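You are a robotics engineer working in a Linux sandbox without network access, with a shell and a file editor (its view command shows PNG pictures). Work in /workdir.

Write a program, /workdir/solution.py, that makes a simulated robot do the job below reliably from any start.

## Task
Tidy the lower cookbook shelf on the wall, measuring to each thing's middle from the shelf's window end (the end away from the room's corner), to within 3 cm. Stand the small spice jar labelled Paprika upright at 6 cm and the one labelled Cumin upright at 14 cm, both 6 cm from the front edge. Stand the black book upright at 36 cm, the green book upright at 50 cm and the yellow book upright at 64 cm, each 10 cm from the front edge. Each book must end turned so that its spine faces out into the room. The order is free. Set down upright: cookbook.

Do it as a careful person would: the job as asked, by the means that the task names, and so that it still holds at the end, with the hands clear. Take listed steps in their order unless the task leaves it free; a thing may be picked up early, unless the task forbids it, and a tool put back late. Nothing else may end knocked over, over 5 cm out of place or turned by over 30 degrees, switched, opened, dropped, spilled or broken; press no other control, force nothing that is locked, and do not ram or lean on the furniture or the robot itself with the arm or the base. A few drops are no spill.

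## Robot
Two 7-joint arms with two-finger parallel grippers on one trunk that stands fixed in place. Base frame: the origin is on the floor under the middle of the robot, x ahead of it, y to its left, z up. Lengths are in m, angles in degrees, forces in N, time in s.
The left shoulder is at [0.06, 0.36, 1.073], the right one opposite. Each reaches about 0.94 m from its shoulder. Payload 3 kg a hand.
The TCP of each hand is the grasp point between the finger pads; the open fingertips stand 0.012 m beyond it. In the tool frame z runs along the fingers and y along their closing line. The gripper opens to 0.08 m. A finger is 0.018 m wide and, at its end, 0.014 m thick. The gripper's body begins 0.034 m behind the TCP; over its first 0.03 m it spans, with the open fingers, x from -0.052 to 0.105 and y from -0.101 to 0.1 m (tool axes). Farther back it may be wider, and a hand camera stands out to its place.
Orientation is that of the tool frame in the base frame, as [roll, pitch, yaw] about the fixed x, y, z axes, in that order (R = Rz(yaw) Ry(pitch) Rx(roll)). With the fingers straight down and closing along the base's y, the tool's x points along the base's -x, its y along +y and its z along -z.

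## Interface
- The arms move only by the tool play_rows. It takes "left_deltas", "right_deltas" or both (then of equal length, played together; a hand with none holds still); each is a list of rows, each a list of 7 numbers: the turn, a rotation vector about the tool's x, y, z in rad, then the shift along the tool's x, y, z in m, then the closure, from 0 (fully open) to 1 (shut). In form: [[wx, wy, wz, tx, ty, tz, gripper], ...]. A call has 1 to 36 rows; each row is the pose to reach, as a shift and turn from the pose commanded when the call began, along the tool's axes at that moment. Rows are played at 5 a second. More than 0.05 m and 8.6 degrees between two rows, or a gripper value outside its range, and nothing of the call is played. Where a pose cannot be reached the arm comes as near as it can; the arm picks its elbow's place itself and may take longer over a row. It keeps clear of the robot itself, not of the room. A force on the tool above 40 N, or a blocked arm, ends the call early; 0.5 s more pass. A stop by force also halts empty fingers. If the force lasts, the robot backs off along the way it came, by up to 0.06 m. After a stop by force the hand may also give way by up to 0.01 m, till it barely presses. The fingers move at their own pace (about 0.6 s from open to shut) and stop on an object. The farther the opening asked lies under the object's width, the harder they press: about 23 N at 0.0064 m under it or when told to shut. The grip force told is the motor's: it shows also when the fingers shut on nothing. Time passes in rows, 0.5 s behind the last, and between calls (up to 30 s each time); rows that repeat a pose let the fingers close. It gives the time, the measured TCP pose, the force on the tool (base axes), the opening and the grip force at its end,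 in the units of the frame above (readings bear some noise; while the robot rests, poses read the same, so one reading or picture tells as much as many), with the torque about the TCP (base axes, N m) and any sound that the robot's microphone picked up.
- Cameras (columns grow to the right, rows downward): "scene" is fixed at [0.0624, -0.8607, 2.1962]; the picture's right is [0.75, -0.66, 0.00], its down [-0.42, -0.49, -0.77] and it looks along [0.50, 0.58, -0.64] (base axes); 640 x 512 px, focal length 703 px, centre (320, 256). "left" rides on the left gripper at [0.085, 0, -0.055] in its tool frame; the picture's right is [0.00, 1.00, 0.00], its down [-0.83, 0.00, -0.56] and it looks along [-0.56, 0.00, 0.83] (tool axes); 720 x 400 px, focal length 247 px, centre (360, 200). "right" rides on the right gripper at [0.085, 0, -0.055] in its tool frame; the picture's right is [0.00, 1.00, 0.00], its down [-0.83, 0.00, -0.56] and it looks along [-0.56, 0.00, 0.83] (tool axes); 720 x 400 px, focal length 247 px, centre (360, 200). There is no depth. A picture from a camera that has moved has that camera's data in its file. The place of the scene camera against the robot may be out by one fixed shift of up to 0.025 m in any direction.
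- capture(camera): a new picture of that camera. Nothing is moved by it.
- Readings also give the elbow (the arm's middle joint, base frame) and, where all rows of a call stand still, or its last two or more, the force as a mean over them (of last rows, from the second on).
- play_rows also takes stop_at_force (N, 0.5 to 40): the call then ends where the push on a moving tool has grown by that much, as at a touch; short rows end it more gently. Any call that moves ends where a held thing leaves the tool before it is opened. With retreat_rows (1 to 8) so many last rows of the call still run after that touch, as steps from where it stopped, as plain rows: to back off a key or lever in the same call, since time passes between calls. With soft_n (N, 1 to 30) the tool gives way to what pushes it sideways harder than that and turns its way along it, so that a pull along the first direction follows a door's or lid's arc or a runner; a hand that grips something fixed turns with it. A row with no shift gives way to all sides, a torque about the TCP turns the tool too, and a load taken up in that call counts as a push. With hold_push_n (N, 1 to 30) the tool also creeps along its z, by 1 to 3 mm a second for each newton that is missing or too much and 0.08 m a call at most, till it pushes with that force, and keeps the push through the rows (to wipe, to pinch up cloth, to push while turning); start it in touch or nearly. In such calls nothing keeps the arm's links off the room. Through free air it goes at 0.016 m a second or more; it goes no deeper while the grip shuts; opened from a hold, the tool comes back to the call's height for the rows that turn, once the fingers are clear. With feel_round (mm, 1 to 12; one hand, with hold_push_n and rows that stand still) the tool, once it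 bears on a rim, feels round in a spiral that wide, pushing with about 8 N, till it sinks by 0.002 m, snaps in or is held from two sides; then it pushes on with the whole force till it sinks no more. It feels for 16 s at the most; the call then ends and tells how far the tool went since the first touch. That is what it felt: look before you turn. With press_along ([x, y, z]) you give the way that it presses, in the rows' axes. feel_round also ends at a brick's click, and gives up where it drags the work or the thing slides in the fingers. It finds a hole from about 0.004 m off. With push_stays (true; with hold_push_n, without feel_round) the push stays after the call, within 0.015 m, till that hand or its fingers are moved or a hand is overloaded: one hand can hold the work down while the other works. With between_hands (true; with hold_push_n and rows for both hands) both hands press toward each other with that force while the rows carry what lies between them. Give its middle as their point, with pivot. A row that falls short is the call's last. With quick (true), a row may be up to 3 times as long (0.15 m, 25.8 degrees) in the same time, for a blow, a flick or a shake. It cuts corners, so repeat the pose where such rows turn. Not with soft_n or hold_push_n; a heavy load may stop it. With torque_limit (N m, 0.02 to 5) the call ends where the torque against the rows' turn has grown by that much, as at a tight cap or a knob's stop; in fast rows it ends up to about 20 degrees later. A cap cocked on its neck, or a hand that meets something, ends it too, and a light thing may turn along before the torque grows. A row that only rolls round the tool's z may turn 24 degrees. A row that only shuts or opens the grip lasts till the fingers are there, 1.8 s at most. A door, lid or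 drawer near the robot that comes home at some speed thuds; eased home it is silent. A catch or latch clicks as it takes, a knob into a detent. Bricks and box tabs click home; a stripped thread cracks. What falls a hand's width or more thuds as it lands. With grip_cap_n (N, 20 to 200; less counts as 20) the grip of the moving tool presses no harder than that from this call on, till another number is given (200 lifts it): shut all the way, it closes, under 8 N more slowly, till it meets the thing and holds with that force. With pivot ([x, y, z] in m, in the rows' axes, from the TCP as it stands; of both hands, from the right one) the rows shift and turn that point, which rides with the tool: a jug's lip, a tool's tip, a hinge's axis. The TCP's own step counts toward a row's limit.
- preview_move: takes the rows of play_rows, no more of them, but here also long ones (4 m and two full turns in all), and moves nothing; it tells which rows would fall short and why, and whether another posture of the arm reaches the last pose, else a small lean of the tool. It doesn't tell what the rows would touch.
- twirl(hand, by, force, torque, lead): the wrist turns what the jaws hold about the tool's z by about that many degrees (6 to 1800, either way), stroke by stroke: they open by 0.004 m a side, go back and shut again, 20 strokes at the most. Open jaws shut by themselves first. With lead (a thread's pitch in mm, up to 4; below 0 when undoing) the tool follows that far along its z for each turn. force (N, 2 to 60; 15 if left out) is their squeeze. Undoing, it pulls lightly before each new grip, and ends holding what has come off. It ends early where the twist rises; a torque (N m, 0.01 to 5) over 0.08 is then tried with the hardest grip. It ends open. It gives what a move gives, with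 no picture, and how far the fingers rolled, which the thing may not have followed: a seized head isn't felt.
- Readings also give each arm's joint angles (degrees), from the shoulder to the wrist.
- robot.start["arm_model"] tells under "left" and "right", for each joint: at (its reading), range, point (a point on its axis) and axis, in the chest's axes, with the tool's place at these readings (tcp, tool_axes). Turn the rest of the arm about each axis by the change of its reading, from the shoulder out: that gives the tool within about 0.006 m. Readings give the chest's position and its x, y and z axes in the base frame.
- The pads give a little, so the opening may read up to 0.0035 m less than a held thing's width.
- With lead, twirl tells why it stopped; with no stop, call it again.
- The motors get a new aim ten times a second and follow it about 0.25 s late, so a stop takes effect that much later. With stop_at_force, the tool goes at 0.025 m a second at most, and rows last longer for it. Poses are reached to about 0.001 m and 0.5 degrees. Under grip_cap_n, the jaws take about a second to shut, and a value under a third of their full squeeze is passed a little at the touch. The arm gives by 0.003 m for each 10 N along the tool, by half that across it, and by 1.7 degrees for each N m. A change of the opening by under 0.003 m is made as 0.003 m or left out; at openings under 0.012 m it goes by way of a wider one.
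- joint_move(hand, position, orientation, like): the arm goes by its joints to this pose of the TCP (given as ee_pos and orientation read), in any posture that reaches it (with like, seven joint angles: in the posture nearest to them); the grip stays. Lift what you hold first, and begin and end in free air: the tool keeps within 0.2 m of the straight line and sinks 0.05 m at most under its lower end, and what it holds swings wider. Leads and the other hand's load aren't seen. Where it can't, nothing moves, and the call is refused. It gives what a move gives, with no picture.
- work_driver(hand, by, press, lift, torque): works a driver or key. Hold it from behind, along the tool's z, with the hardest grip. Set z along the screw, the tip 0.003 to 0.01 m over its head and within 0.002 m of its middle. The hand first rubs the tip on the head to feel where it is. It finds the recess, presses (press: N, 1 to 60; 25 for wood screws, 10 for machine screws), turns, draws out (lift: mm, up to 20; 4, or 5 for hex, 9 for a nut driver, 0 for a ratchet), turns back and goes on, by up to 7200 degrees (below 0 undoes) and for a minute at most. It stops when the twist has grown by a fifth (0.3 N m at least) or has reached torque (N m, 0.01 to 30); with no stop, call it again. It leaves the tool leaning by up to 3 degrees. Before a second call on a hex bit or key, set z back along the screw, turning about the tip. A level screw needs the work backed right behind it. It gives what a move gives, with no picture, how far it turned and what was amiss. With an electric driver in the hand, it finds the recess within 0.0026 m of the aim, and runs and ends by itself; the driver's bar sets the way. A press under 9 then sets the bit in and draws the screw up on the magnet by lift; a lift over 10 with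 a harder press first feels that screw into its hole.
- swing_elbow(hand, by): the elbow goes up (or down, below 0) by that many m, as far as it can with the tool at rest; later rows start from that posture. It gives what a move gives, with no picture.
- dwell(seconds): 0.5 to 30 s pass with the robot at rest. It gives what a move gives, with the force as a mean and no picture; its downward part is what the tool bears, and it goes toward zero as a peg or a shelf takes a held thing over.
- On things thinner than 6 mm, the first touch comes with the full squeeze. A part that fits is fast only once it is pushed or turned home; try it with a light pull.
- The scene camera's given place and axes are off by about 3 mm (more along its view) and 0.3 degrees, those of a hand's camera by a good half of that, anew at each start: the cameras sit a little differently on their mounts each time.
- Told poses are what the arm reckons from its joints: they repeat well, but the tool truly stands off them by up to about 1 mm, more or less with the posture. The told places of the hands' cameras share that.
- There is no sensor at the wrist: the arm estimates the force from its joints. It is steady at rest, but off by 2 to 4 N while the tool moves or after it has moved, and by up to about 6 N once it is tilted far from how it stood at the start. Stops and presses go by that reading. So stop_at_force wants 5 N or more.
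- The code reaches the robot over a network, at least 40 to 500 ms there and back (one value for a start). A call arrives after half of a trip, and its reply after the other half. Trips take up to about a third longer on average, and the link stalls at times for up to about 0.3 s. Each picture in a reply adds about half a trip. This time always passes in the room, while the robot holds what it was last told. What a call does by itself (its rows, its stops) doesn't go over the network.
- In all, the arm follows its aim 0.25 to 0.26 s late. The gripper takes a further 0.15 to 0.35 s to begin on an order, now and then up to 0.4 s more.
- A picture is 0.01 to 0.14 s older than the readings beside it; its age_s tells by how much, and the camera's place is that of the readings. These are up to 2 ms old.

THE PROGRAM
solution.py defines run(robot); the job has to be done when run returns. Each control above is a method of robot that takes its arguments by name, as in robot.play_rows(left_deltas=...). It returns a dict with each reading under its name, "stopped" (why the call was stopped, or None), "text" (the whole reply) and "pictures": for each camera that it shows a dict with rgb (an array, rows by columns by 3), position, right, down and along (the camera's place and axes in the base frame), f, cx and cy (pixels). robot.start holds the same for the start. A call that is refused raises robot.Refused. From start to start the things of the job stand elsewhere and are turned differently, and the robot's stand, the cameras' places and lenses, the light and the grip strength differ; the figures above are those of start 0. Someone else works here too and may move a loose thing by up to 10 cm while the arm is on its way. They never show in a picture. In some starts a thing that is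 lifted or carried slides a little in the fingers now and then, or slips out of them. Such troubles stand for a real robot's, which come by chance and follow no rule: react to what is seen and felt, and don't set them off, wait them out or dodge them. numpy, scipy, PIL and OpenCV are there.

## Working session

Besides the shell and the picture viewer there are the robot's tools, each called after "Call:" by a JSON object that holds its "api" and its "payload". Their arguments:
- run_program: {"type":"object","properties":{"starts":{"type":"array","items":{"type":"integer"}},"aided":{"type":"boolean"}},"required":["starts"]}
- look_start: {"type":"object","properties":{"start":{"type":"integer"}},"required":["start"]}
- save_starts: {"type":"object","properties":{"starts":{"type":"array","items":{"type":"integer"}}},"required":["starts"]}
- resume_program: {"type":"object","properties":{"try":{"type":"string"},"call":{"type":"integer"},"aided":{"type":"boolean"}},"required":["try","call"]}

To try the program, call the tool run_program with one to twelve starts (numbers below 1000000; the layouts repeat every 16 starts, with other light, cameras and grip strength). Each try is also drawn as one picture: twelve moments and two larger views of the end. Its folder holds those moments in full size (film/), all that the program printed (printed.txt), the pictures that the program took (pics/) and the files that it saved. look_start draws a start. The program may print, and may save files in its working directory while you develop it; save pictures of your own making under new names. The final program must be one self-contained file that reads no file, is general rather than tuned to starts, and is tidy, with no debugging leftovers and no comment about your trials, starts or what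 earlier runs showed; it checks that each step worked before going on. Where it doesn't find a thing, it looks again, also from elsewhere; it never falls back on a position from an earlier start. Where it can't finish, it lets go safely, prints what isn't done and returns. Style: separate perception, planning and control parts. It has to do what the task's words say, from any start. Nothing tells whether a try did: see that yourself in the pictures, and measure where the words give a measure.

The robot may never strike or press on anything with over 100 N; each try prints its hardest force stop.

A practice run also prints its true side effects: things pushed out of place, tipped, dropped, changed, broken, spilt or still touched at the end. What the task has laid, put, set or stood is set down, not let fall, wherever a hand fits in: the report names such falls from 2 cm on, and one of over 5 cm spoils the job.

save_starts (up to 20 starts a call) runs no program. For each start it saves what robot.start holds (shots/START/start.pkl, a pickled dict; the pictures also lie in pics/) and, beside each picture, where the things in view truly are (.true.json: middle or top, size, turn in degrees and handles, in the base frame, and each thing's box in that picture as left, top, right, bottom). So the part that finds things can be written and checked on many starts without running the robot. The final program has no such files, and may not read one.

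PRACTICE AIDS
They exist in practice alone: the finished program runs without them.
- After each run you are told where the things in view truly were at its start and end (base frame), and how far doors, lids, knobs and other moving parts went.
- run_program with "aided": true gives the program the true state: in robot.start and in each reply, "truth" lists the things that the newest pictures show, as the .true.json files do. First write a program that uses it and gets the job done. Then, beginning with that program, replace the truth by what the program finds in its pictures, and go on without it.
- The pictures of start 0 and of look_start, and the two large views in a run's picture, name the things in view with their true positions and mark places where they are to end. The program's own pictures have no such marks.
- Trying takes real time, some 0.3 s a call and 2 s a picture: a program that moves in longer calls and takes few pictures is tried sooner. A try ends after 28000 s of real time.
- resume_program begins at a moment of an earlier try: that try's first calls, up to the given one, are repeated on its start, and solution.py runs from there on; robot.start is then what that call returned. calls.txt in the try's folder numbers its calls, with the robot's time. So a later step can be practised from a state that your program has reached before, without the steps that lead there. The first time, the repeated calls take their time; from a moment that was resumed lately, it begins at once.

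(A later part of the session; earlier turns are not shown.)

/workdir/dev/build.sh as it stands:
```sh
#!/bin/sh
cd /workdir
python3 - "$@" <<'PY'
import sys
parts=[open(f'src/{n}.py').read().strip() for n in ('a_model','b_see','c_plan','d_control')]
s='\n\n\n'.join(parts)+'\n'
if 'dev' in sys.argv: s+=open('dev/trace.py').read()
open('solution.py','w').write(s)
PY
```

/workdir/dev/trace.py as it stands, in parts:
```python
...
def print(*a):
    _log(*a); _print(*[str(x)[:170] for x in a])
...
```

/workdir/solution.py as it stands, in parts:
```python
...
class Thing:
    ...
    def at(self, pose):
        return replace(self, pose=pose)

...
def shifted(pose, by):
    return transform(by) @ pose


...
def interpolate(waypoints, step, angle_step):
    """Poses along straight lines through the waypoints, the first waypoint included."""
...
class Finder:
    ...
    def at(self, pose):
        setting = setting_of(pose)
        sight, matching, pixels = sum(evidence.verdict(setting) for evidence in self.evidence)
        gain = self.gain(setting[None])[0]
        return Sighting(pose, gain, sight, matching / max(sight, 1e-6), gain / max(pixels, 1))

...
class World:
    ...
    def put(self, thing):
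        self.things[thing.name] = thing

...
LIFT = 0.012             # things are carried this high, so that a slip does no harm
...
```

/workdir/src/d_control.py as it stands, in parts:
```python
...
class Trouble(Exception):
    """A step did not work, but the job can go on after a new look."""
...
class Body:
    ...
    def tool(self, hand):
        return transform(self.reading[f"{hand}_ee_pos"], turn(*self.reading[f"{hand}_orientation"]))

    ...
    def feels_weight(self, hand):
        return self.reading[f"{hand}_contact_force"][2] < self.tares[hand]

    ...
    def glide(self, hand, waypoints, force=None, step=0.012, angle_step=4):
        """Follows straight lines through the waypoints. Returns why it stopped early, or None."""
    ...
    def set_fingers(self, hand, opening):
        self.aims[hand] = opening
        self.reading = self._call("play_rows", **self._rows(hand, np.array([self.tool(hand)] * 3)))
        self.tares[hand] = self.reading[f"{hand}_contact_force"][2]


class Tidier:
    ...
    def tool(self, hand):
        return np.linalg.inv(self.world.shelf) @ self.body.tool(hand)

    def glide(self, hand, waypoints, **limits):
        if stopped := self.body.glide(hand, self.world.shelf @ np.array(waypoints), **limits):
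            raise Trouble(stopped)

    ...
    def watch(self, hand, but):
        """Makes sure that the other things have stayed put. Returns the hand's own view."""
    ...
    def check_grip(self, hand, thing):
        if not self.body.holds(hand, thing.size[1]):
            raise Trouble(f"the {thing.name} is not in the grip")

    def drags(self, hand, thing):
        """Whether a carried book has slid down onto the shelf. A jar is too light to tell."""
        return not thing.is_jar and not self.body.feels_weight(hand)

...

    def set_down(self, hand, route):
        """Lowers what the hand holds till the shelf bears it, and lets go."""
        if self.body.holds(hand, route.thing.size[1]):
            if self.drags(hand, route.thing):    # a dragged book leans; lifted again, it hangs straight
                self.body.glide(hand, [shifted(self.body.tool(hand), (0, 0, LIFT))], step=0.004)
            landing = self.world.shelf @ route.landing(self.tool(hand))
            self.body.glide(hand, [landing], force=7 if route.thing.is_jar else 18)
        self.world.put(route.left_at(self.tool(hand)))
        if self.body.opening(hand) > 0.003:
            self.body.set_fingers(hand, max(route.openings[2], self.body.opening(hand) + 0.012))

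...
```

```bash
cd /workdir; python3 - <<'E'
p='src/d_control.py'; s=open(p).read()
a=s.index('    def drags(self'); b=s.index('    def set_down(self')
s=s[:a]+'''    def haul(self, hand, thing, tools):
        """One leg of a carry. A book that slides down onto the shelf leans as it is dragged, so it
        is lifted again to hang straight. A jar is too light for its weight to be felt."""
        self.check_grip(hand, thing)
        stopped = self.body.glide(hand, self.world.shelf @ tools, force=14)
        if not thing.is_jar and not self.body.feels_weight(hand):
            self.glide(hand, [shifted(self.tool(hand), (0, 0, LIFT))], step=0.004)
            raise Trouble(f"the {thing.name} seems to have slid down in the fingers")
        if stopped:
            raise Trouble(stopped)

    def carry(self, hand, route):
        """Grips the thing, lifts it a little and takes it over its place, leg by leg."""
        self.body.set_fingers(hand, 0.0)
        self.check_grip(hand, route.thing)
        self.glide(hand, route.carry[1:2], step=0.004)
        tools = interpolate(route.carry[1:-1], 0.02, 6)
        for leg in np.array_split(tools, -(-len(tools) // 7)):
            self.haul(hand, route.thing, leg)
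            self.world.put(route.thing.at(self.tool(hand) @ np.linalg.inv(route.grip)))
            self.watch(hand, but=route.thing.name)

'''+s[b:]
s=s.replace('''            if self.drags(hand, route.thing):    # a dragged book leans; lifted again, it hangs straight
                self.body.glide(hand, [shifted(self.body.tool(hand), (0, 0, LIFT))], step=0.004)
''','')
open(p,'w').write(s)
E
diff dev/src_023/d_control.py src/d_control.py; dev/build.sh; python3 -c "import solution"; awk 'length>120' solution.py | wc -l; grep -n "open(\|json\|truth" solution.py; wc -l solution.py
```

```text
25a26
>         self.tares = {hand: 0.0 for hand in HANDS}       # the upward force when the fingers last moved
35a37,39
>     def feels_weight(self, hand):
>         return self.reading[f"{hand}_contact_force"][2] < self.tares[hand]
> 
77a82
>         self.tares[hand] = self.reading[f"{hand}_contact_force"][2]
201a207,217
>     def haul(self, hand, thing, tools):
>         """One leg of a carry. A book that slides down onto the shelf leans as it is dragged, so it
>         is lifted again to hang straight. A jar is too light for its weight to be felt."""
>         self.check_grip(hand, thing)
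>         stopped = self.body.glide(hand, self.world.shelf @ tools, force=14)
>         if not thing.is_jar and not self.body.feels_weight(hand):
>             self.glide(hand, [shifted(self.tool(hand), (0, 0, LIFT))], step=0.004)
>             raise Trouble(f"the {thing.name} seems to have slid down in the fingers")
>         if stopped:
>             raise Trouble(stopped)
> 
209,210c225
<             self.check_grip(hand, route.thing)
<             self.glide(hand, leg, force=14)
---
>             self.haul(hand, route.thing, leg)
0
1407 solution.py
```

Call:
{"api": "run_program", "payload": {"starts": [400,401,402,403,404,405,406,407,408,409,410,411]}}

```text
start 400: the program ran to its end; ended at 216 s after 134 calls; force stops 0; side effects: none; picture: runs/025_start400/film.png
truly, at the start (base frame, m): paprika jar middle [0.673, -0.189, 1.209], turned -150.0 degrees; lower cookbook shelf top [0.74, -0.01, 1.16], turned 90.0 degrees; cumin jar middle [0.657, -0.11, 1.209], turned -140.0 degrees; cookbook middle [0.715, 0.153, 1.26], turned -90.0 degrees; cookbook middle [0.71, 0.239, 1.265], turned -90.0 degrees; cookbook middle [0.72, 0.329, 1.27], turned -90.0 degrees; cookbook middle [0.729, 0.297, 1.531], turned -88.0 degrees; cumin jar flip lid middle [0.656, -0.109, 1.261], turned to -0.0 degrees (shut 0.0, open 125.0); woven basket middle [0.714, -0.26, 1.57], turned -90.0 degrees; paprika jar flip lid middle [0.673, -0.188, 1.261], turned to -0.0 degrees (shut 0.0, open 125.0)
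truly, at the end (base frame, m): paprika jar middle [0.693, -0.39, 1.209], turned -165.0 degrees; cumin jar middle [0.695, -0.31, 1.209], turned -139.0 degrees; cookbook middle [0.735, -0.091, 1.26], turned -91.0 degrees; cookbook middle [0.736, 0.049, 1.265], turned -91.0 degrees; cookbook middle [0.735, 0.191, 1.27], turned -90.0 degrees; cumin jar flip lid middle [0.695, -0.309, 1.261], turned to -0.0 degrees (shut 0.0, open 125.0); woven basket middle [0.714, -0.26, 1.57], turned -90.0 degrees; cookbook middle [0.729, 0.297, 1.531], turned -88.0 degrees; paprika jar flip lid middle [0.693, -0.389, 1.261], turned to -0.0 degrees (shut 0.0, open 125.0)
truly, parts that move: cumin jar flip lid turns from 0 (shut) to 125 (open) degrees: -0 at the start, -0 to -0 on the way, -0 at the end; paprika jar flip lid turns from 0 (shut) to 125 (open) degrees: -0 at the start, -0 to -0 on the way, -0 at the end; waffle iron lid turns from 0 (shut) to 100 (open) degrees: -0 at the start, -0 to -0 on the way, -0 at the end
Done: both jars and all three books stand in their places.

start 401: the program ran to its end; ended at 240 s after 138 calls; force stops 0; side effects: none; picture: runs/025_start401/film.png
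truly, at the start (base frame, m): paprika jar middle [0.756, -0.207, 1.209], turned -150.0 degrees; cumin jar middle [0.757, 0.031, 1.209], turned -146.0 degrees; cookbook middle [0.765, 0.203, 1.26], turned -90.0 degrees; cookbook middle [0.76, 0.289, 1.265], turned -90.0 degrees; cookbook middle [0.77, 0.379, 1.27], turned -90.0 degrees; woven basket middle [0.764, -0.21, 1.57], turned -90.0 degrees; paprika jar flip lid middle [0.756, -0.206, 1.261], turned to -0.0 degrees (shut 0.0, open 125.0); cumin jar flip lid middle [0.757, 0.032, 1.261], turned to -0.0 degrees (shut 0.0, open 125.0)
truly, at the end (base frame, m): paprika jar middle [0.743, -0.338, 1.209], turned -160.0 degrees; cumin jar middle [0.744, -0.258, 1.209], turned -171.0 degrees; cookbook middle [0.779, -0.039, 1.26], turned -90.0 degrees; cookbook middle [0.774, 0.103, 1.265], turned -90.0 degrees; cookbook middle [0.773, 0.242, 1.27], turned -90.0 degrees; cumin jar flip lid middle [0.743, -0.258, 1.261], turned to -0.0 degrees (shut 0.0, open 125.0); woven basket middle [0.764, -0.21, 1.57], turned -90.0 degrees; cookbook middle [0.779, 0.347, 1.531], turned -88.0 degrees; paprika jar flip lid middle [0.742, -0.337, 1.261], turned to -0.0 degrees (shut 0.0, open 125.0)
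truly, parts that move: paprika jar flip lid turns from 0 (shut) to 125 (open) degrees: -0 at the start, -0 to -0 on the way, -0 at the end; cumin jar flip lid turns from 0 (shut) to 125 (open) degrees: -0 at the start, -0 to -0 on the way, -0 at the end; waffle iron lid turns from 0 (shut) to 100 (open) degrees: -0 at the start, -0 to -0 on the way, -0 at the end
Done: both jars and all three books stand in their places.

start 402: the program ran to its end; ended at 307 s after 162 calls; force stops 0; side effects: none; picture: runs/025_start402/film.png
truly, at the start (base frame, m): paprika jar middle [0.686, -0.224, 1.209], turned -23.0 degrees; lower cookbook shelf top [0.74, -0.01, 1.16], turned 90.0 degrees; cumin jar middle [0.667, -0.108, 1.209], turned 86.0 degrees; cookbook middle [0.715, 0.153, 1.26], turned -90.0 degrees; cookbook middle [0.71, 0.239, 1.265], turned -90.0 degrees; cookbook middle [0.72, 0.329, 1.27], turned -90.0 degrees; woven basket middle [0.714, -0.26, 1.57], turned -90.0 degrees; cumin jar flip lid middle [0.668, -0.108, 1.261], turned to -0.0 degrees (shut 0.0, open 125.0); paprika jar flip lid middle [0.686, -0.225, 1.261], turned to -0.0 degrees (shut 0.0, open 125.0)
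truly, at the end (base frame, m): paprika jar middle [0.69, -0.39, 1.209], turned -27.0 degrees; cumin jar middle [0.69, -0.309, 1.209], turned 61.0 degrees; cookbook middle [0.726, -0.089, 1.26], turned -90.0 degrees; cookbook middle [0.727, 0.051, 1.265], turned -90.0 degrees; cookbook middle [0.729, 0.19, 1.27], turned -90.0 degrees; cumin jar flip lid middle [0.691, -0.309, 1.261], turned to -0.0 degrees (shut 0.0, open 125.0); woven basket middle [0.714, -0.26, 1.57], turned -90.0 degrees; cookbook middle [0.729, 0.297, 1.531], turned -88.0 degrees; paprika jar flip lid middle [0.689, -0.391, 1.261], turned to -0.0 degrees (shut 0.0, open 125.0)
truly, parts that move: cumin jar flip lid turns from 0 (shut) to 125 (open) degrees: -0 at the start, -0 to -0 on the way, -0 at the end; paprika jar flip lid turns from 0 (shut) to 125 (open) degrees: -0 at the start, -0 to -0 on the way, -0 at the end; waffle iron lid turns from 0 (shut) to 100 (open) degrees: -0 at the start, -0 to -0 on the way, -0 at the end
Looking again: stopped in row 9 (right hand): the force on the tool changed by as much as was asked; the commanded pose now lies on the row's line, as far along as the tool got
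Done: both jars and all three books stand in their places.

start 403: the program ran to its end; ended at 226 s after 143 calls; force stops 0; side effects: none; picture: runs/025_start403/film.png
truly, at the start (base frame, m): paprika jar middle [0.653, -0.198, 1.209], turned 15.0 degrees; lower cookbook shelf top [0.69, -0.01, 1.16], turned 90.0 degrees; cumin jar middle [0.638, -0.043, 1.209], turned -180.0 degrees; cookbook middle [0.665, 0.153, 1.26], turned -90.0 degrees; cookbook middle [0.66, 0.239, 1.265], turned -90.0 degrees; cookbook middle [0.67, 0.329, 1.27], turned -90.0 degrees; paprika jar flip lid middle [0.653, -0.199, 1.261], turned to -0.0 degrees (shut 0.0, open 125.0); cookbook middle [0.679, 0.297, 1.531], turned -88.0 degrees; cumin jar flip lid middle [0.638, -0.042, 1.261], turned to -0.0 degrees (shut 0.0, open 125.0); woven basket middle [0.664, -0.26, 1.57], turned -90.0 degrees
truly, at the end (base frame, m): paprika jar middle [0.64, -0.389, 1.209], turned 4.0 degrees; cumin jar middle [0.642, -0.308, 1.209], turned 156.0 degrees; cookbook middle [0.682, -0.088, 1.26], turned -90.0 degrees; cookbook middle [0.682, 0.052, 1.265], turned -90.0 degrees; cookbook middle [0.681, 0.192, 1.27], turned -91.0 degrees; cookbook middle [0.679, 0.297, 1.531], turned -88.0 degrees; cumin jar flip lid middle [0.643, -0.307, 1.261], turned to -0.0 degrees (shut 0.0, open 125.0); woven basket middle [0.664, -0.26, 1.57], turned -90.0 degrees; paprika jar flip lid middle [0.64, -0.39, 1.261], turned to -0.0 degrees (shut 0.0, open 125.0)
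truly, parts that move: paprika jar flip lid turns from 0 (shut) to 125 (open) degrees: -0 at the start, -0 to -0 on the way, -0 at the end; cumin jar flip lid turns from 0 (shut) to 125 (open) degrees: -0 at the start, -0 to -0 on the way, -0 at the end; waffle iron lid turns from 0 (shut) to 100 (open) degrees: -0 at the start, -0 to -0 on the way, -0 at the end
Done: both jars and all three books stand in their places.

start 404: the program ran to its end; ended at 270 s after 142 calls; force stops 0; side effects: none; picture: runs/025_start404/film.png
truly, at the start (base frame, m): paprika jar middle [0.682, -0.17, 1.209], turned -21.0 degrees; lower cookbook shelf top [0.74, -0.01, 1.16], turned 90.0 degrees; cumin jar middle [0.665, 0.038, 1.209], turned -81.0 degrees; cookbook middle [0.715, 0.153, 1.26], turned -90.0 degrees; cookbook middle [0.71, 0.239, 1.265], turned -90.0 degrees; cookbook middle [0.72, 0.329, 1.27], turned -90.0 degrees; paprika jar flip lid middle [0.682, -0.171, 1.261], turned to -0.0 degrees (shut 0.0, open 125.0); cumin jar flip lid middle [0.664, 0.038, 1.261], turned to -0.0 degrees (shut 0.0, open 125.0); woven basket middle [0.714, -0.26, 1.57], turned -90.0 degrees; cookbook middle [0.729, 0.297, 1.531], turned -88.0 degrees
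truly, at the end (base frame, m): paprika jar middle [0.693, -0.387, 1.209], turned -30.0 degrees; cumin jar middle [0.694, -0.307, 1.209], turned -121.0 degrees; cookbook middle [0.73, -0.088, 1.26], turned -91.0 degrees; cookbook middle [0.731, 0.053, 1.265], turned -90.0 degrees; cookbook middle [0.733, 0.192, 1.27], turned -90.0 degrees; cumin jar flip lid middle [0.693, -0.307, 1.261], turned to -0.0 degrees (shut 0.0, open 125.0); woven basket middle [0.714, -0.26, 1.57], turned -90.0 degrees; cookbook middle [0.729, 0.297, 1.531], turned -88.0 degrees; paprika jar flip lid middle [0.693, -0.388, 1.261], turned to -0.0 degrees (shut 0.0, open 125.0)
truly, parts that move: paprika jar flip lid turns from 0 (shut) to 125 (open) degrees: -0 at the start, -0 to -0 on the way, -0 at the end; cumin jar flip lid turns from 0 (shut) to 125 (open) degrees: -0 at the start, -0 to -0 on the way, -0 at the end; waffle iron lid turns from 0 (shut) to 100 (open) degrees: -0 at the start, -0 to -0 on the way, -0 at the end
Done: both jars and all three books stand in their places.

start 405: the program ran to its end; ended at 318 s after 152 calls; force stops 0; side effects: none; picture: runs/025_start405/film.png
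truly, at the start (base frame, m): paprika jar middle [0.521, 0.322, 1.209], turned 16.0 degrees; lower cookbook shelf top [0.46, 0.445, 1.16], turned 135.0 degrees; cumin jar middle [0.407, 0.45, 1.209], turned -135.0 degrees; cookbook middle [0.327, 0.543, 1.26], turned -45.0 degrees; cookbook middle [0.262, 0.6, 1.265], turned -45.0 degrees; cookbook middle [0.206, 0.671, 1.27], turned -45.0 degrees; cumin jar flip lid middle [0.406, 0.451, 1.261], turned to -0.0 degrees (shut 0.0, open 125.0); paprika jar flip lid middle [0.521, 0.321, 1.261], turned to -0.0 degrees (shut 0.0, open 125.0); cookbook middle [0.235, 0.655, 1.531], turned -43.0 degrees; woven basket middle [0.618, 0.25, 1.57], turned -45.0 degrees
truly, at the end (base frame, m): paprika jar middle [0.693, 0.141, 1.209], turned -4.0 degrees; cumin jar middle [0.638, 0.196, 1.209], turned 145.0 degrees; cookbook middle [0.507, 0.381, 1.26], turned -45.0 degrees; cookbook middle [0.406, 0.477, 1.265], turned -45.0 degrees; cookbook middle [0.307, 0.576, 1.27], turned -46.0 degrees; cookbook middle [0.235, 0.655, 1.531], turned -43.0 degrees; cumin jar flip lid middle [0.639, 0.197, 1.261], turned to -0.0 degrees (shut 0.0, open 125.0); paprika jar flip lid middle [0.692, 0.14, 1.261], turned to -0.0 degrees (shut 0.0, open 125.0); woven basket middle [0.618, 0.25, 1.57], turned -45.0 degrees
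truly, parts that move: cumin jar flip lid turns from 0 (shut) to 125 (open) degrees: -0 at the start, -0 to -0 on the way, -0 at the end; paprika jar flip lid turns from 0 (shut) to 125 (open) degrees: -0 at the start, -0 to -0 on the way, -0 at the end; waffle iron lid turns from 0 (shut) to 100 (open) degrees: -0 at the start, -0 to -0 on the way, -0 at the end
Done: both jars and all three books stand in their places.

start 406: the program ran to its end; ended at 235 s after 141 calls; force stops 0; side effects: none; picture: runs/025_start406/film.png
truly, at the start (base frame, m): paprika jar middle [0.593, -0.227, 1.209], turned -148.0 degrees; lower cookbook shelf top [0.64, -0.01, 1.16], turned 90.0 degrees; cumin jar middle [0.595, -0.089, 1.209], turned 47.0 degrees; cookbook middle [0.615, 0.153, 1.26], turned -90.0 degrees; cookbook middle [0.61, 0.239, 1.265], turned -90.0 degrees; cookbook middle [0.62, 0.329, 1.27], turned -90.0 degrees; cookbook middle [0.629, 0.297, 1.531], turned -88.0 degrees; cumin jar flip lid middle [0.596, -0.09, 1.261], turned to -0.0 degrees (shut 0.0, open 125.0); woven basket middle [0.614, -0.26, 1.57], turned -90.0 degrees; paprika jar flip lid middle [0.593, -0.226, 1.261], turned to -0.0 degrees (shut 0.0, open 125.0)
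truly, at the end (base frame, m): paprika jar middle [0.588, -0.392, 1.209], turned -162.0 degrees; cumin jar middle [0.592, -0.311, 1.209], turned 47.0 degrees; cookbook middle [0.635, -0.092, 1.26], turned -91.0 degrees; cookbook middle [0.637, 0.048, 1.265], turned -91.0 degrees; cookbook middle [0.637, 0.188, 1.27], turned -91.0 degrees; cumin jar flip lid middle [0.592, -0.311, 1.261], turned to -0.0 degrees (shut 0.0, open 125.0); cookbook middle [0.629, 0.297, 1.531], turned -88.0 degrees; woven basket middle [0.614, -0.26, 1.57], turned -90.0 degrees; paprika jar flip lid middle [0.588, -0.391, 1.261], turned to -0.0 degrees (shut 0.0, open 125.0)
truly, parts that move: cumin jar flip lid turns from 0 (shut) to 125 (open) degrees: -0 at the start, -0 to -0 on the way, -0 at the end; paprika jar flip lid turns from 0 (shut) to 125 (open) degrees: -0 at the start, -0 to -0 on the way, -0 at the end; waffle iron lid turns from 0 (shut) to 100 (open) degrees: -0 at the start, -0 to -0 on the way, -0 at the end; water filter tap turns from 0 (shut) to 45 (open) degrees: 0 at the start, 0 to 0 on the way, 0 at the end
Done: both jars and all three books stand in their places.

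start 407: the program ran to its end; ended at 285 s after 158 calls; force stops 0; side effects: none; picture: runs/025_start407/film.png
truly, at the start (base frame, m): paprika jar middle [0.708, -0.012, 1.209], turned -95.0 degrees; lower cookbook shelf top [0.74, 0.09, 1.16], turned 90.0 degrees; cumin jar middle [0.726, 0.148, 1.209], turned 135.0 degrees; cookbook middle [0.715, 0.253, 1.26], turned -90.0 degrees; cookbook middle [0.71, 0.339, 1.265], turned -90.0 degrees; cookbook middle [0.72, 0.429, 1.27], turned -90.0 degrees; paprika jar flip lid middle [0.707, -0.012, 1.261], turned to -0.0 degrees (shut 0.0, open 125.0); woven basket middle [0.714, -0.16, 1.57], turned -90.0 degrees; cumin jar flip lid middle [0.727, 0.149, 1.261], turned to -0.0 degrees (shut 0.0, open 125.0); cookbook middle [0.729, 0.397, 1.531], turned -88.0 degrees
truly, at the end (base frame, m): paprika jar middle [0.686, -0.286, 1.209], turned -122.0 degrees; cumin jar middle [0.687, -0.209, 1.209], turned 102.0 degrees; cookbook middle [0.731, 0.011, 1.26], turned -90.0 degrees; cookbook middle [0.73, 0.151, 1.265], turned -90.0 degrees; cookbook middle [0.725, 0.29, 1.27], turned -90.0 degrees; cumin jar flip lid middle [0.688, -0.209, 1.261], turned to -0.0 degrees (shut 0.0, open 125.0); woven basket middle [0.714, -0.16, 1.57], turned -90.0 degrees; paprika jar flip lid middle [0.686, -0.286, 1.261], turned to -0.0 degrees (shut 0.0, open 125.0); cookbook middle [0.729, 0.397, 1.531], turned -88.0 degrees
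truly, parts that move: paprika jar flip lid turns from 0 (shut) to 125 (open) degrees: -0 at the start, -0 to -0 on the way, -0 at the end; cumin jar flip lid turns from 0 (shut) to 125 (open) degrees: -0 at the start, -0 to -0 on the way, -0 at the end; waffle iron lid turns from 0 (shut) to 100 (open) degrees: -0 at the start, -0 to -0 on the way, -0 at the end
Done: both jars and all three books stand in their places.

start 408: the program ran to its end; ended at 250 s after 135 calls; force stops 0; side effects: none; picture: runs/025_start408/film.png
truly, at the start (base frame, m): paprika jar middle [0.755, -0.114, 1.209], turned -174.0 degrees; lower cookbook shelf top [0.79, 0.04, 1.16], turned 90.0 degrees; cumin jar middle [0.753, -0.006, 1.209], turned 107.0 degrees; cookbook middle [0.765, 0.203, 1.26], turned -90.0 degrees; cookbook middle [0.76, 0.289, 1.265], turned -90.0 degrees; cookbook middle [0.77, 0.379, 1.27], turned -90.0 degrees; paprika jar flip lid middle [0.755, -0.113, 1.261], turned to -0.0 degrees (shut 0.0, open 125.0); cumin jar flip lid middle [0.754, -0.006, 1.261], turned to -0.0 degrees (shut 0.0, open 125.0); woven basket middle [0.764, -0.21, 1.57], turned -90.0 degrees; cookbook middle [0.779, 0.347, 1.531], turned -88.0 degrees
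truly, at the end (base frame, m): paprika jar middle [0.737, -0.336, 1.209], turned 163.0 degrees; cumin jar middle [0.731, -0.254, 1.209], turned 81.0 degrees; cookbook middle [0.779, -0.038, 1.26], turned -90.0 degrees; cookbook middle [0.777, 0.102, 1.265], turned -90.0 degrees; cookbook middle [0.787, 0.241, 1.27], turned -90.0 degrees; cumin jar flip lid middle [0.732, -0.254, 1.261], turned to -0.0 degrees (shut 0.0, open 125.0); woven basket middle [0.764, -0.21, 1.57], turned -90.0 degrees; cookbook middle [0.779, 0.347, 1.531], turned -88.0 degrees; paprika jar flip lid middle [0.737, -0.335, 1.261], turned to -0.0 degrees (shut 0.0, open 125.0)
truly, parts that move: paprika jar flip lid turns from 0 (shut) to 125 (open) degrees: -0 at the start, -0 to -0 on the way, -0 at the end; cumin jar flip lid turns from 0 (shut) to 125 (open) degrees: -0 at the start, -0 to -0 on the way, -0 at the end; waffle iron lid turns from 0 (shut) to 100 (open) degrees: -0 at the start, -0 to -0 on the way, -0 at the end
Done: both jars and all three books stand in their places.

start 409: the program ran to its end; ended at 294 s after 150 calls; force stops 0; side effects: none; picture: runs/025_start409/film.png
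truly, at the start (base frame, m): paprika jar middle [0.793, -0.039, 1.209], turned 142.0 degrees; lower cookbook shelf top [0.84, -0.01, 1.16], turned 90.0 degrees; cumin jar middle [0.802, 0.05, 1.209], turned -135.0 degrees; cookbook middle [0.815, 0.153, 1.26], turned -90.0 degrees; cookbook middle [0.81, 0.239, 1.265], turned -90.0 degrees; cookbook middle [0.82, 0.329, 1.27], turned -90.0 degrees; paprika jar flip lid middle [0.794, -0.038, 1.261], turned to -0.0 degrees (shut 0.0, open 125.0)
truly, at the end (base frame, m): paprika jar middle [0.78, -0.386, 1.209], turned 117.0 degrees; cumin jar middle [0.784, -0.309, 1.209], turned 140.0 degrees; cookbook middle [0.831, -0.089, 1.26], turned -91.0 degrees; cookbook middle [0.831, 0.05, 1.265], turned -91.0 degrees; cookbook middle [0.825, 0.191, 1.27], turned -90.0 degrees; paprika jar flip lid middle [0.781, -0.385, 1.261], turned to -0.0 degrees (shut 0.0, open 125.0); cumin jar flip lid middle [0.784, -0.309, 1.261], turned to -0.0 degrees (shut 0.0, open 125.0); cookbook middle [0.829, 0.297, 1.531], turned -88.0 degrees; woven basket middle [0.814, -0.26, 1.57], turned -90.0 degrees; waffle iron lid middle [0.613, -0.69, 1.005], turned to -0.0 degrees (shut 0.0, open 100.0)
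truly, parts that move: paprika jar flip lid turns from 0 (shut) to 125 (open) degrees: -0 at the start, -0 to -0 on the way, -0 at the end; cumin jar flip lid turns from 0 (shut) to 125 (open) degrees: -0 at the start, -0 to -0 on the way, -0 at the end; waffle iron lid turns from 0 (shut) to 100 (open) degrees: -0 at the start, -0 to -0 on the way, -0 at the end
Looking again: the right hand fell short
Done: both jars and all three books stand in their places.

start 410: the program ran to its end; ended at 281 s after 152 calls; force stops 0; side effects: none; picture: runs/025_start410/film.png
truly, at the start (base frame, m): paprika jar middle [0.622, -0.08, 1.209], turned -87.0 degrees; lower cookbook shelf top [0.69, -0.01, 1.16], turned 90.0 degrees; cumin jar middle [0.621, 0.068, 1.209], turned 163.0 degrees; cookbook middle [0.665, 0.153, 1.26], turned -90.0 degrees; cookbook middle [0.66, 0.239, 1.265], turned -90.0 degrees; cookbook middle [0.67, 0.329, 1.27], turned -90.0 degrees; paprika jar flip lid middle [0.621, -0.08, 1.261], turned to -0.0 degrees (shut 0.0, open 125.0); cumin jar flip lid middle [0.621, 0.069, 1.261], turned to -0.0 degrees (shut 0.0, open 125.0); cookbook middle [0.679, 0.297, 1.531], turned -88.0 degrees
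truly, at the end (base frame, m): paprika jar middle [0.643, -0.39, 1.209], turned -112.0 degrees; cumin jar middle [0.646, -0.312, 1.209], turned 123.0 degrees; cookbook middle [0.683, -0.091, 1.26], turned -90.0 degrees; cookbook middle [0.684, 0.049, 1.265], turned -90.0 degrees; cookbook middle [0.682, 0.19, 1.27], turned -90.0 degrees; cumin jar flip lid middle [0.647, -0.311, 1.261], turned to -0.0 degrees (shut 0.0, open 125.0); woven basket middle [0.664, -0.26, 1.57], turned -90.0 degrees; paprika jar flip lid middle [0.642, -0.389, 1.261], turned to -0.0 degrees (shut 0.0, open 125.0); cookbook middle [0.679, 0.297, 1.531], turned -88.0 degrees
truly, parts that move: paprika jar flip lid turns from 0 (shut) to 125 (open) degrees: -0 at the start, -0 to -0 on the way, -0 at the end; cumin jar flip lid turns from 0 (shut) to 125 (open) degrees: -0 at the start, -0 to -0 on the way, -0 at the end; waffle iron lid turns from 0 (shut) to 100 (open) degrees: -0 at the start, -0 to -0 on the way, -0 at the end; water filter tap turns from 0 (shut) to 45 (open) degrees: 0 at the start, 0 to 0 on the way, 0 at the end
Done: both jars and all three books stand in their places.

start 411: the program ran to its end; ended at 272 s after 153 calls; force stops 0; side effects: none; picture: runs/025_start411/film.png
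truly, at the start (base frame, m): paprika jar middle [0.688, 0.025, 1.209], turned 163.0 degrees; lower cookbook shelf top [0.74, 0.09, 1.16], turned 90.0 degrees; cumin jar middle [0.68, 0.191, 1.209], turned -91.0 degrees; cookbook middle [0.715, 0.253, 1.26], turned -90.0 degrees; cookbook middle [0.71, 0.339, 1.265], turned -90.0 degrees; cookbook middle [0.72, 0.429, 1.27], turned -90.0 degrees; woven basket middle [0.714, -0.16, 1.57], turned -90.0 degrees; paprika jar flip lid middle [0.688, 0.026, 1.261], turned to -0.0 degrees (shut 0.0, open 125.0); cumin jar flip lid middle [0.679, 0.191, 1.261], turned to -0.0 degrees (shut 0.0, open 125.0)
truly, at the end (base frame, m): paprika jar middle [0.685, -0.29, 1.209], turned 138.0 degrees; cumin jar middle [0.689, -0.209, 1.209], turned -152.0 degrees; cookbook middle [0.729, 0.009, 1.26], turned -90.0 degrees; cookbook middle [0.725, 0.15, 1.265], turned -90.0 degrees; cookbook middle [0.728, 0.289, 1.27], turned -90.0 degrees; cumin jar flip lid middle [0.688, -0.209, 1.261], turned to -0.0 degrees (shut 0.0, open 125.0); woven basket middle [0.714, -0.16, 1.57], turned -90.0 degrees; cookbook middle [0.729, 0.397, 1.531], turned -88.0 degrees; paprika jar flip lid middle [0.686, -0.289, 1.261], turned to -0.0 degrees (shut 0.0, open 125.0)
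truly, parts that move: paprika jar flip lid turns from 0 (shut) to 125 (open) degrees: -0 at the start, -0 to -0 on the way, -0 at the end; cumin jar flip lid turns from 0 (shut) to 125 (open) degrees: -0 at the start, -0 to -0 on the way, -0 at the end; waffle iron lid turns from 0 (shut) to 100 (open) degrees: -0 at the start, -0 to -0 on the way, -0 at the end
Done: both jars and all three books stand in their places.
```

```bash
cd /workdir; cat > dev/m1.py <<'E'
import numpy as np
S={0:(.74,-.01,0),1:(.79,.04,0),2:(.74,-.01,0),3:(.69,-.01,0),4:(.74,-.01,0),5:(.46,.445,45),6:(.64,-.01,0),7:(.74,.09,0),8:(.79,.04,0),9:(.84,-.01,0),10:(.69,-.01,0),11:(.74,.09,0),12:(.84,-.01,0),13:(.64,-.01,0),14:(.74,-.01,0),15:(.74,-.01,0)}
G=np.array([(.06,.06),(.06,.14),(.1,.36),(.1,.5),(.1,.64)])
def err(n,*p):
    x,y,a=S[n%16]; a=np.radians(a); R=np.array([[np.cos(a),-np.sin(a)],[np.sin(a),np.cos(a)]])
    q=(np.array(p).reshape(5,2)-(x,y))@R+(.11,.44); print(n,(1000*np.linalg.norm(q-G,axis=1)).round().astype(int))
if __name__=='__main__':
    err(400,.693,-.39,.695,-.31,.735,-.091,.736,.049,.735,.191)
    err(401,.743,-.338,.744,-.258,.779,-.039,.774,.103,.773,.242)
    err(402,.69,-.39,.69,-.309,.726,-.089,.727,.051,.729,.19)
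    err(403,.64,-.389,.642,-.308,.682,-.088,.682,.052,.681,.192)
    err(404,.693,-.387,.694,-.307,.73,-.088,.731,.053,.733,.192)
    err(405,.693,.141,.638,.196,.507,.381,.406,.477,.307,.576)
    err(406,.588,-.392,.592,-.311,.635,-.092,.637,.048,.637,.188)
    err(407,.686,-.286,.687,-.209,.731,.011,.73,.151,.725,.29)
    err(408,.737,-.336,.731,-.254,.779,-.038,.777,.102,.787,.241)
    err(409,.78,-.386,.784,-.309,.831,-.089,.831,.05,.825,.191)
    err(410,.643,-.39,.646,-.312,.683,-.091,.684,.049,.682,.19)
    err(411,.685,-.29,.689,-.209,.729,.009,.725,.15,.728,.289)
E
python3 dev/m1.py; awk '{printf "%s:%s:%s ", $1,$2,substr($4,1,4)}' runs/025_start402/calls.txt; echo; echo;  awk '{printf "%s:%s:%s ", $1,$2,substr($4,1,4)}' runs/025_start409/calls.txt; ls runs/025_start402/pics | grep png | tr '\n' ' '
```

```text
400 [3 5 5 6 5]
401 [4 4 1 7 7]
402 [0 1 4 3 1]
403 [1 3 3 3 2]
404 [4 5 2 3 4]
405 [0 2 3 6 6]
406 [3 2 5 7 7]
407 [6 3 1 1 5]
408 [ 5 11  2  4  7]
409 [11  6  1  1  5]
410 [3 6 3 4 2]
411 [5 1 1 5 2]
1:4.0:play 2:6.2:play 3:9.2:play 4:11.3:play 5:11.6:capt 6:12.1:capt 7:22.6:play 8:24.8:play 9:27.0:play 10:28.9:play 11:29.2:capt 12:29.7:capt 13:31.9:play 14:32.2:prev 15:34.8:play 16:35.0:capt 17:35.4:capt 18:39.1:play 19:39.3:capt 20:41.8:play 21:43.1:play 22:47.1:play 23:47.4:capt 24:47.8:capt 25:52.6:play 26:52.9:capt 27:53.3:capt 28:55.0:play 29:57.1:play 30:63.5:play 31:63.8:capt 32:64.2:capt 33:69.8:play 34:72.0:play 35:74.2:play 36:74.5:capt 37:74.9:capt 38:77.0:play 39:77.2:prev 40:78.8:play 41:79.1:capt 42:79.5:capt 43:83.2:play 44:83.5:capt 45:86.0:play 46:87.5:play 47:92.2:play 48:92.4:capt 49:92.8:capt 50:98.4:play 51:98.7:capt 52:99.1:capt 53:100.9:play 54:102.6:play 55:108.6:play 56:108.9:capt 57:109.3:capt 58:115.2:play 59:117.5:play 60:117.8:capt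 61:118.2:capt 62:120.6:play 63:120.8:prev 64:122.2:play 65:122.4:capt 66:122.8:capt 67:126.5:play 68:126.7:capt 69:128.8:play 70:130.4:play 71:135.8:play 72:136.1:capt 73:136.6:capt 74:143.0:play 75:143.2:capt 76:143.7:capt 77:145.6:play 78:147.6:play 79:151.7:play 80:151.9:capt 81:152.3:capt 82:157.9:play 83:160.1:play 84:160.4:capt 85:160.8:capt 86:163.0:play 87:163.2:prev 88:164.6:play 89:164.9:capt 90:165.3:capt 91:169.0:play 92:169.2:capt 93:171.2:play 94:172.9:play 95:176.9:play 96:178.3:play 97:180.9:play 98:184.8:play 99:188.1:play 100:191.7:play 101:195.3:play 102:195.6:capt 103:196.0:capt 104:203.9:play 105:207.1:play 106:210.3:play 107:210.5:capt 108:210.9:capt 109:213.2:play 110:213.5:prev 111:214.8:play 112:215.1:capt 113:215.5:capt 114:219.2:play 115:219.4:capt 116:221.4:play 117:222.9:play 118:226.2:play 119:226.4:capt 120:226.8:capt 121:231.0:play 122:231.3:capt 123:231.7:capt 124:233.7:play 125:235.8:play 126:240.5:play 127:240.7:capt 128:241.1:capt 129:247.6:play 130:250.5:play 131:254.1:play 132:258.9:play 133:260.9:play 134:262.9:play 135:266.2:play 136:266.5:capt 137:266.9:capt 138:269.2:play 139:269.7:prev 140:271.1:play 141:271.3:capt 142:271.7:capt 143:275.4:play 144:275.7:capt 145:277.7:play 146:279.0:play 147:282.4:play 148:282.6:capt 149:283.1:capt 150:287.5:play 151:287.8:capt 152:288.2:capt 153:290.1:play 154:292.0:play 155:296.0:play 156:296.3:capt 157:296.7:capt 158:300.6:play 159:302.9:play 160:306.2:play 161:306.4:capt 162:306.8:capt 

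1:4.2:play 2:6.2:play 3:9.1:play 4:11.1:play 5:11.3:capt 6:11.5:capt 7:20.1:play 8:23.5:play 9:26.6:play 10:26.7:capt 11:26.9:capt 12:29.0:play 13:29.1:prev 14:30.9:play 15:31.1:capt 16:31.3:capt 17:34.7:play 18:34.8:capt 19:36.6:play 20:38.0:play 21:43.5:play 22:43.6:capt 23:43.9:capt 24:49.5:play 25:49.6:capt 26:49.9:capt 27:55.5:play 28:55.6:capt 29:55.9:capt 30:57.5:play 31:59.6:play 32:65.4:play 33:65.5:capt 34:65.8:capt 35:77.4:play 36:85.4:play 37:88.9:play 38:92.1:play 39:92.2:capt 40:92.5:capt 41:104.4:play 42:107.9:play 43:112.7:play 44:112.8:capt 45:113.0:capt 46:115.1:play 47:115.2:prev 48:118.6:play 49:118.8:capt 50:119.0:capt 51:122.5:play 52:122.7:capt 53:125.0:play 54:126.4:play 55:132.0:play 56:132.1:capt 57:132.4:capt 58:138.2:play 59:138.4:capt 60:138.6:capt 61:144.4:play 62:144.5:capt 63:144.7:capt 64:146.6:play 65:148.3:play 66:154.1:play 67:154.2:capt 68:154.5:capt 69:162.4:play 70:164.6:play 71:169.4:play 72:174.0:play 73:176.1:play 74:178.0:play 75:180.1:play 76:180.2:capt 77:180.5:capt 78:182.5:play 79:182.6:prev 80:183.8:play 81:184.0:capt 82:184.2:capt 83:187.6:play 84:187.8:capt 85:189.5:play 86:190.9:play 87:196.2:play 88:196.3:capt 89:196.5:capt 90:202.7:play 91:202.8:capt 92:203.0:capt 93:204.6:play 94:206.9:play 95:210.9:play 96:211.0:capt 97:211.2:capt 98:215.4:play 99:218.7:play 100:218.8:capt 101:219.0:capt 102:221.1:play 103:221.2:prev 104:222.5:play 105:222.6:capt 106:222.8:capt 107:226.4:play 108:226.5:capt 109:228.3:play 110:229.5:play 111:234.1:play 112:234.2:capt 113:234.5:capt 114:239.4:play 115:239.5:capt 116:239.7:capt 117:241.5:play 118:243.9:play 119:248.1:play 120:248.2:capt 121:248.4:capt 122:253.4:play 123:256.0:play 124:259.6:play 125:259.7:capt 126:260.0:capt 127:262.0:play 128:262.2:prev 129:263.6:play 130:263.7:capt 131:263.9:capt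 132:267.5:play 133:267.6:capt 134:269.9:play 135:271.3:play 136:274.9:play 137:275.1:capt 138:275.3:capt 139:279.1:play 140:279.3:capt 141:279.5:capt 142:281.6:play 143:283.6:play 144:287.9:play 145:288.0:capt 146:288.2:capt 147:291.3:play 148:293.3:play 149:293.4:capt 150:293.6:capt 000_left.png 000_right.png 000_scene.png 007_left.png 008_right.png 015_left.png 016_right.png 021_left.png 022_right.png 024_right.png 030_left.png 031_right.png 034_left.png 035_right.png 040_left.png 041_right.png 046_left.png 047_right.png 052_left.png 053_right.png 056_right.png 061_left.png 062_right.png 065_left.png 066_right.png 071_left.png 072_right.png 076_left.png 077_right.png 082_left.png 083_right.png 085_right.png 091_left.png 092_right.png 095_left.png 096_right.png 101_left.png 102_right.png 106_left.png 107_right.png 111_left.png 112_right.png 115_right.png 127_left.png 128_right.png 133_left.png 134_right.png 139_left.png 140_right.png 142_right.png 147_left.png 148_right.png 150_left.png 151_right.png 156_left.png 157_right.png 166_left.png 167_right.png 172_left.png 173_right.png 175_left.png 179_left.png 180_right.png 183_left.png 184_right.png 188_left.png 189_right.png 194_left.png 195_right.png 
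```

View /workdir/runs/025_start402/film.png

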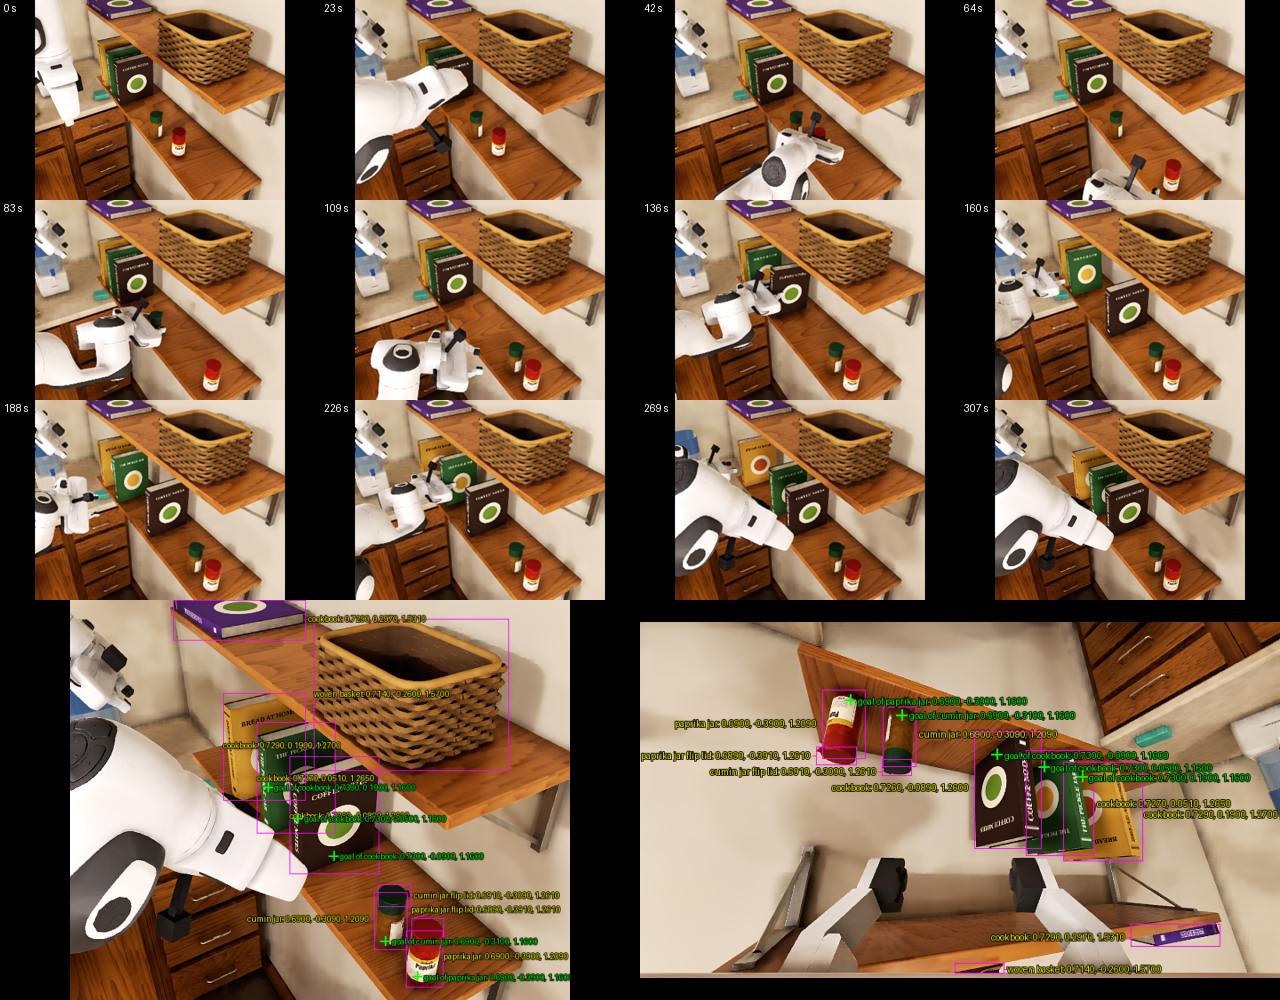

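View /workdir/runs/025_start409/film.png

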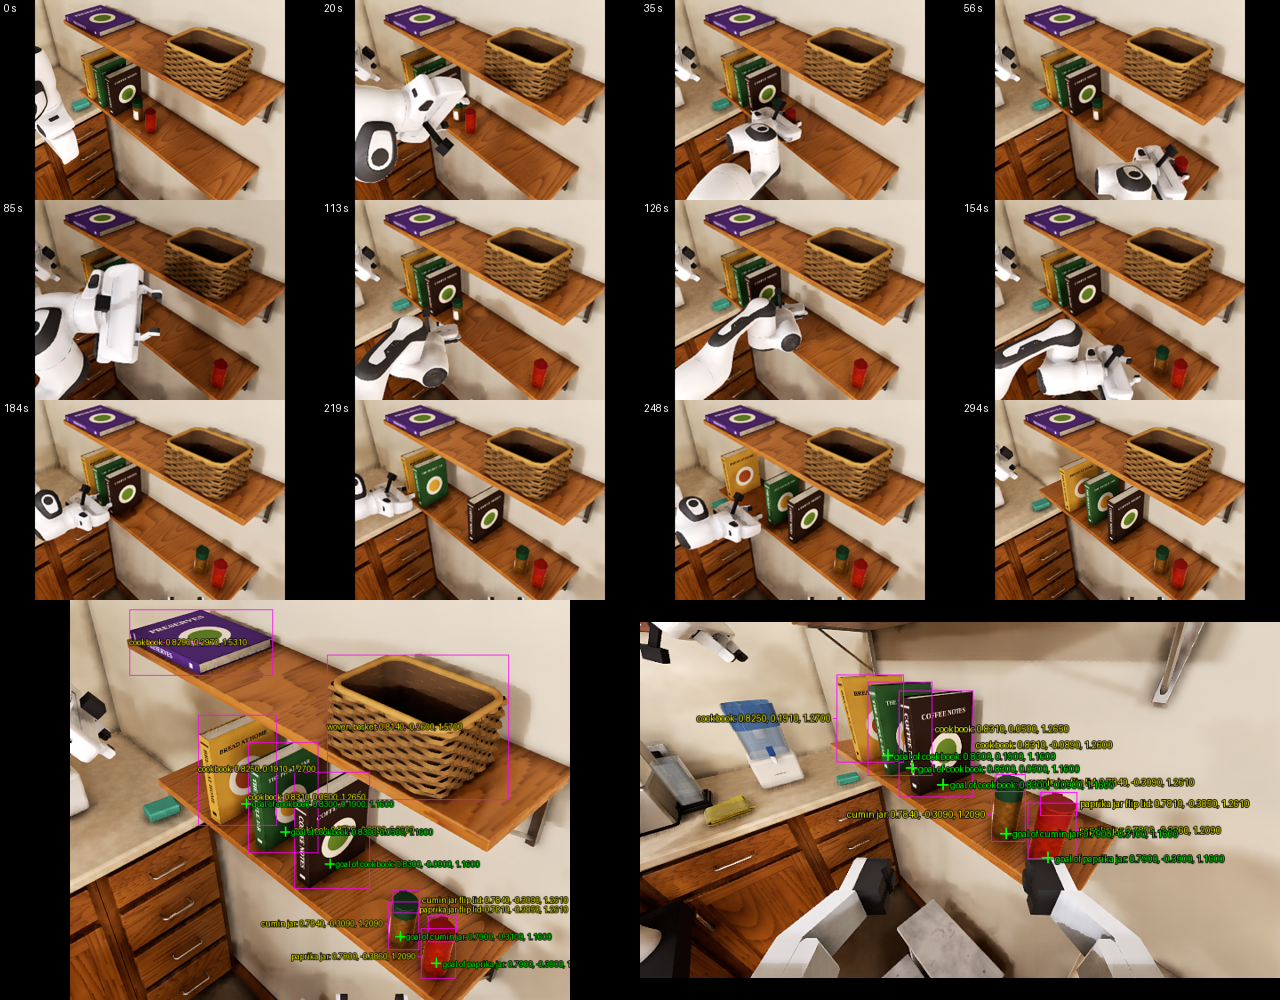

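```bash
cd /workdir; cp solution.py dev/final_025.py; cat > solution.py <<'E'
def run(robot):
    s=robot.start
    print(s['text'][:1500])
    r=robot.capture(camera='scene')
    for t in r.get('truth',[]):
        if 'cookbook'==t['name']: print(t.get('centre'),t.get('yaw'),t.get('tilt'))
    robot.capture(camera='right')
E
```

```text
(no output)
```

Call:
{"api": "resume_program", "payload": {"try": "025_start402", "call": 95, "aided": true}}

```text
start 402: the program ran to its end; ended at 178 s after 2 calls; force stops 0; side effects: cookbook is still touched; picture: runs/026_start402/film.png
truly, at the start (base frame, m): paprika jar middle [0.686, -0.224, 1.209], turned -23.0 degrees; lower cookbook shelf top [0.74, -0.01, 1.16], turned 90.0 degrees; cumin jar middle [0.667, -0.108, 1.209], turned 86.0 degrees; cookbook middle [0.715, 0.153, 1.26], turned -90.0 degrees; cookbook middle [0.71, 0.239, 1.265], turned -90.0 degrees; cookbook middle [0.72, 0.329, 1.27], turned -90.0 degrees; woven basket middle [0.714, -0.26, 1.57], turned -90.0 degrees; cumin jar flip lid middle [0.668, -0.108, 1.261], turned to -0.0 degrees (shut 0.0, open 125.0); paprika jar flip lid middle [0.686, -0.225, 1.261], turned to -0.0 degrees (shut 0.0, open 125.0)
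truly, at the end (base frame, m): paprika jar middle [0.69, -0.39, 1.209], turned -27.0 degrees; lower cookbook shelf top [0.74, -0.01, 1.16], turned 90.0 degrees; cumin jar middle [0.69, -0.309, 1.209], turned 61.0 degrees; cookbook middle [0.726, -0.089, 1.26], turned -90.0 degrees; cookbook middle [0.713, 0.177, 1.265], turned -89.0 degrees; cookbook middle [0.72, 0.329, 1.27], turned -90.0 degrees; cookbook middle [0.729, 0.297, 1.531], turned -88.0 degrees
truly, parts that move: cumin jar flip lid turns from 0 (shut) to 125 (open) degrees: -0 at the start, -0 to -0 on the way, -0 at the end; paprika jar flip lid turns from 0 (shut) to 125 (open) degrees: -0 at the start, -0 to -0 on the way, -0 at the end; waffle iron lid turns from 0 (shut) to 100 (open) degrees: -0 at the start, -0 to -0 on the way, -0 at the end
t: 176.9
left_ee_pos: [0.4673, 0.228, 1.4246]
left_orientation: [-179.6, 35.3, 161.6]
left_contact_force: [-1.7, -0.1, -1.8]
left_torque: [-0.12, -0.29, 0.05]
left_grip_width: 0.08
left_grip_force: 0.1
left_joint angles: [27.7, -36.4, -5.9, 113.2, -5.5, 67.7, 3.7]
left_elbow: [-0.0441, 0.424, 1.3759]
right_ee_pos: [0.6672, 0.1761, 1.2743]
right_orientation: [87.6, -90.0, 93.3]
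right_contact_force: [-1.3, 0.7, -1.1]
right_torque: [-0.71, 0.41, -0.1]
right_grip_width: 0.0341
right_grip_force: 35.7
right_joint angles: [40.2, 25.8, 10.8, 79.5, -106.9, 51.8, -71.0]
right_elbow: [0.211, -0.2119, 1.3221]
right joints allow a turn about the tool's z of: [190.0, -130.0]
chest position: [0.0001, 0.0002, 1.0731]
chest axes: [[1.0, 0.0, -0.0001], [0.0, 1.0, 0.0], [0.0001, 0.0, 1.0]]
stopped in row 9 (right hand): the force on the tool changed by as much as was asked; the commanded pose now lies on the row's line, as far along as the tool got
[0.726, -0.089, 1.26] -90.0 0
[0.713, 0.177, 1.265] -89.0 0
[0.72, 0.329, 1.27] -90.0 0
[0.729, 0.297, 1.531] -88.0 0
```

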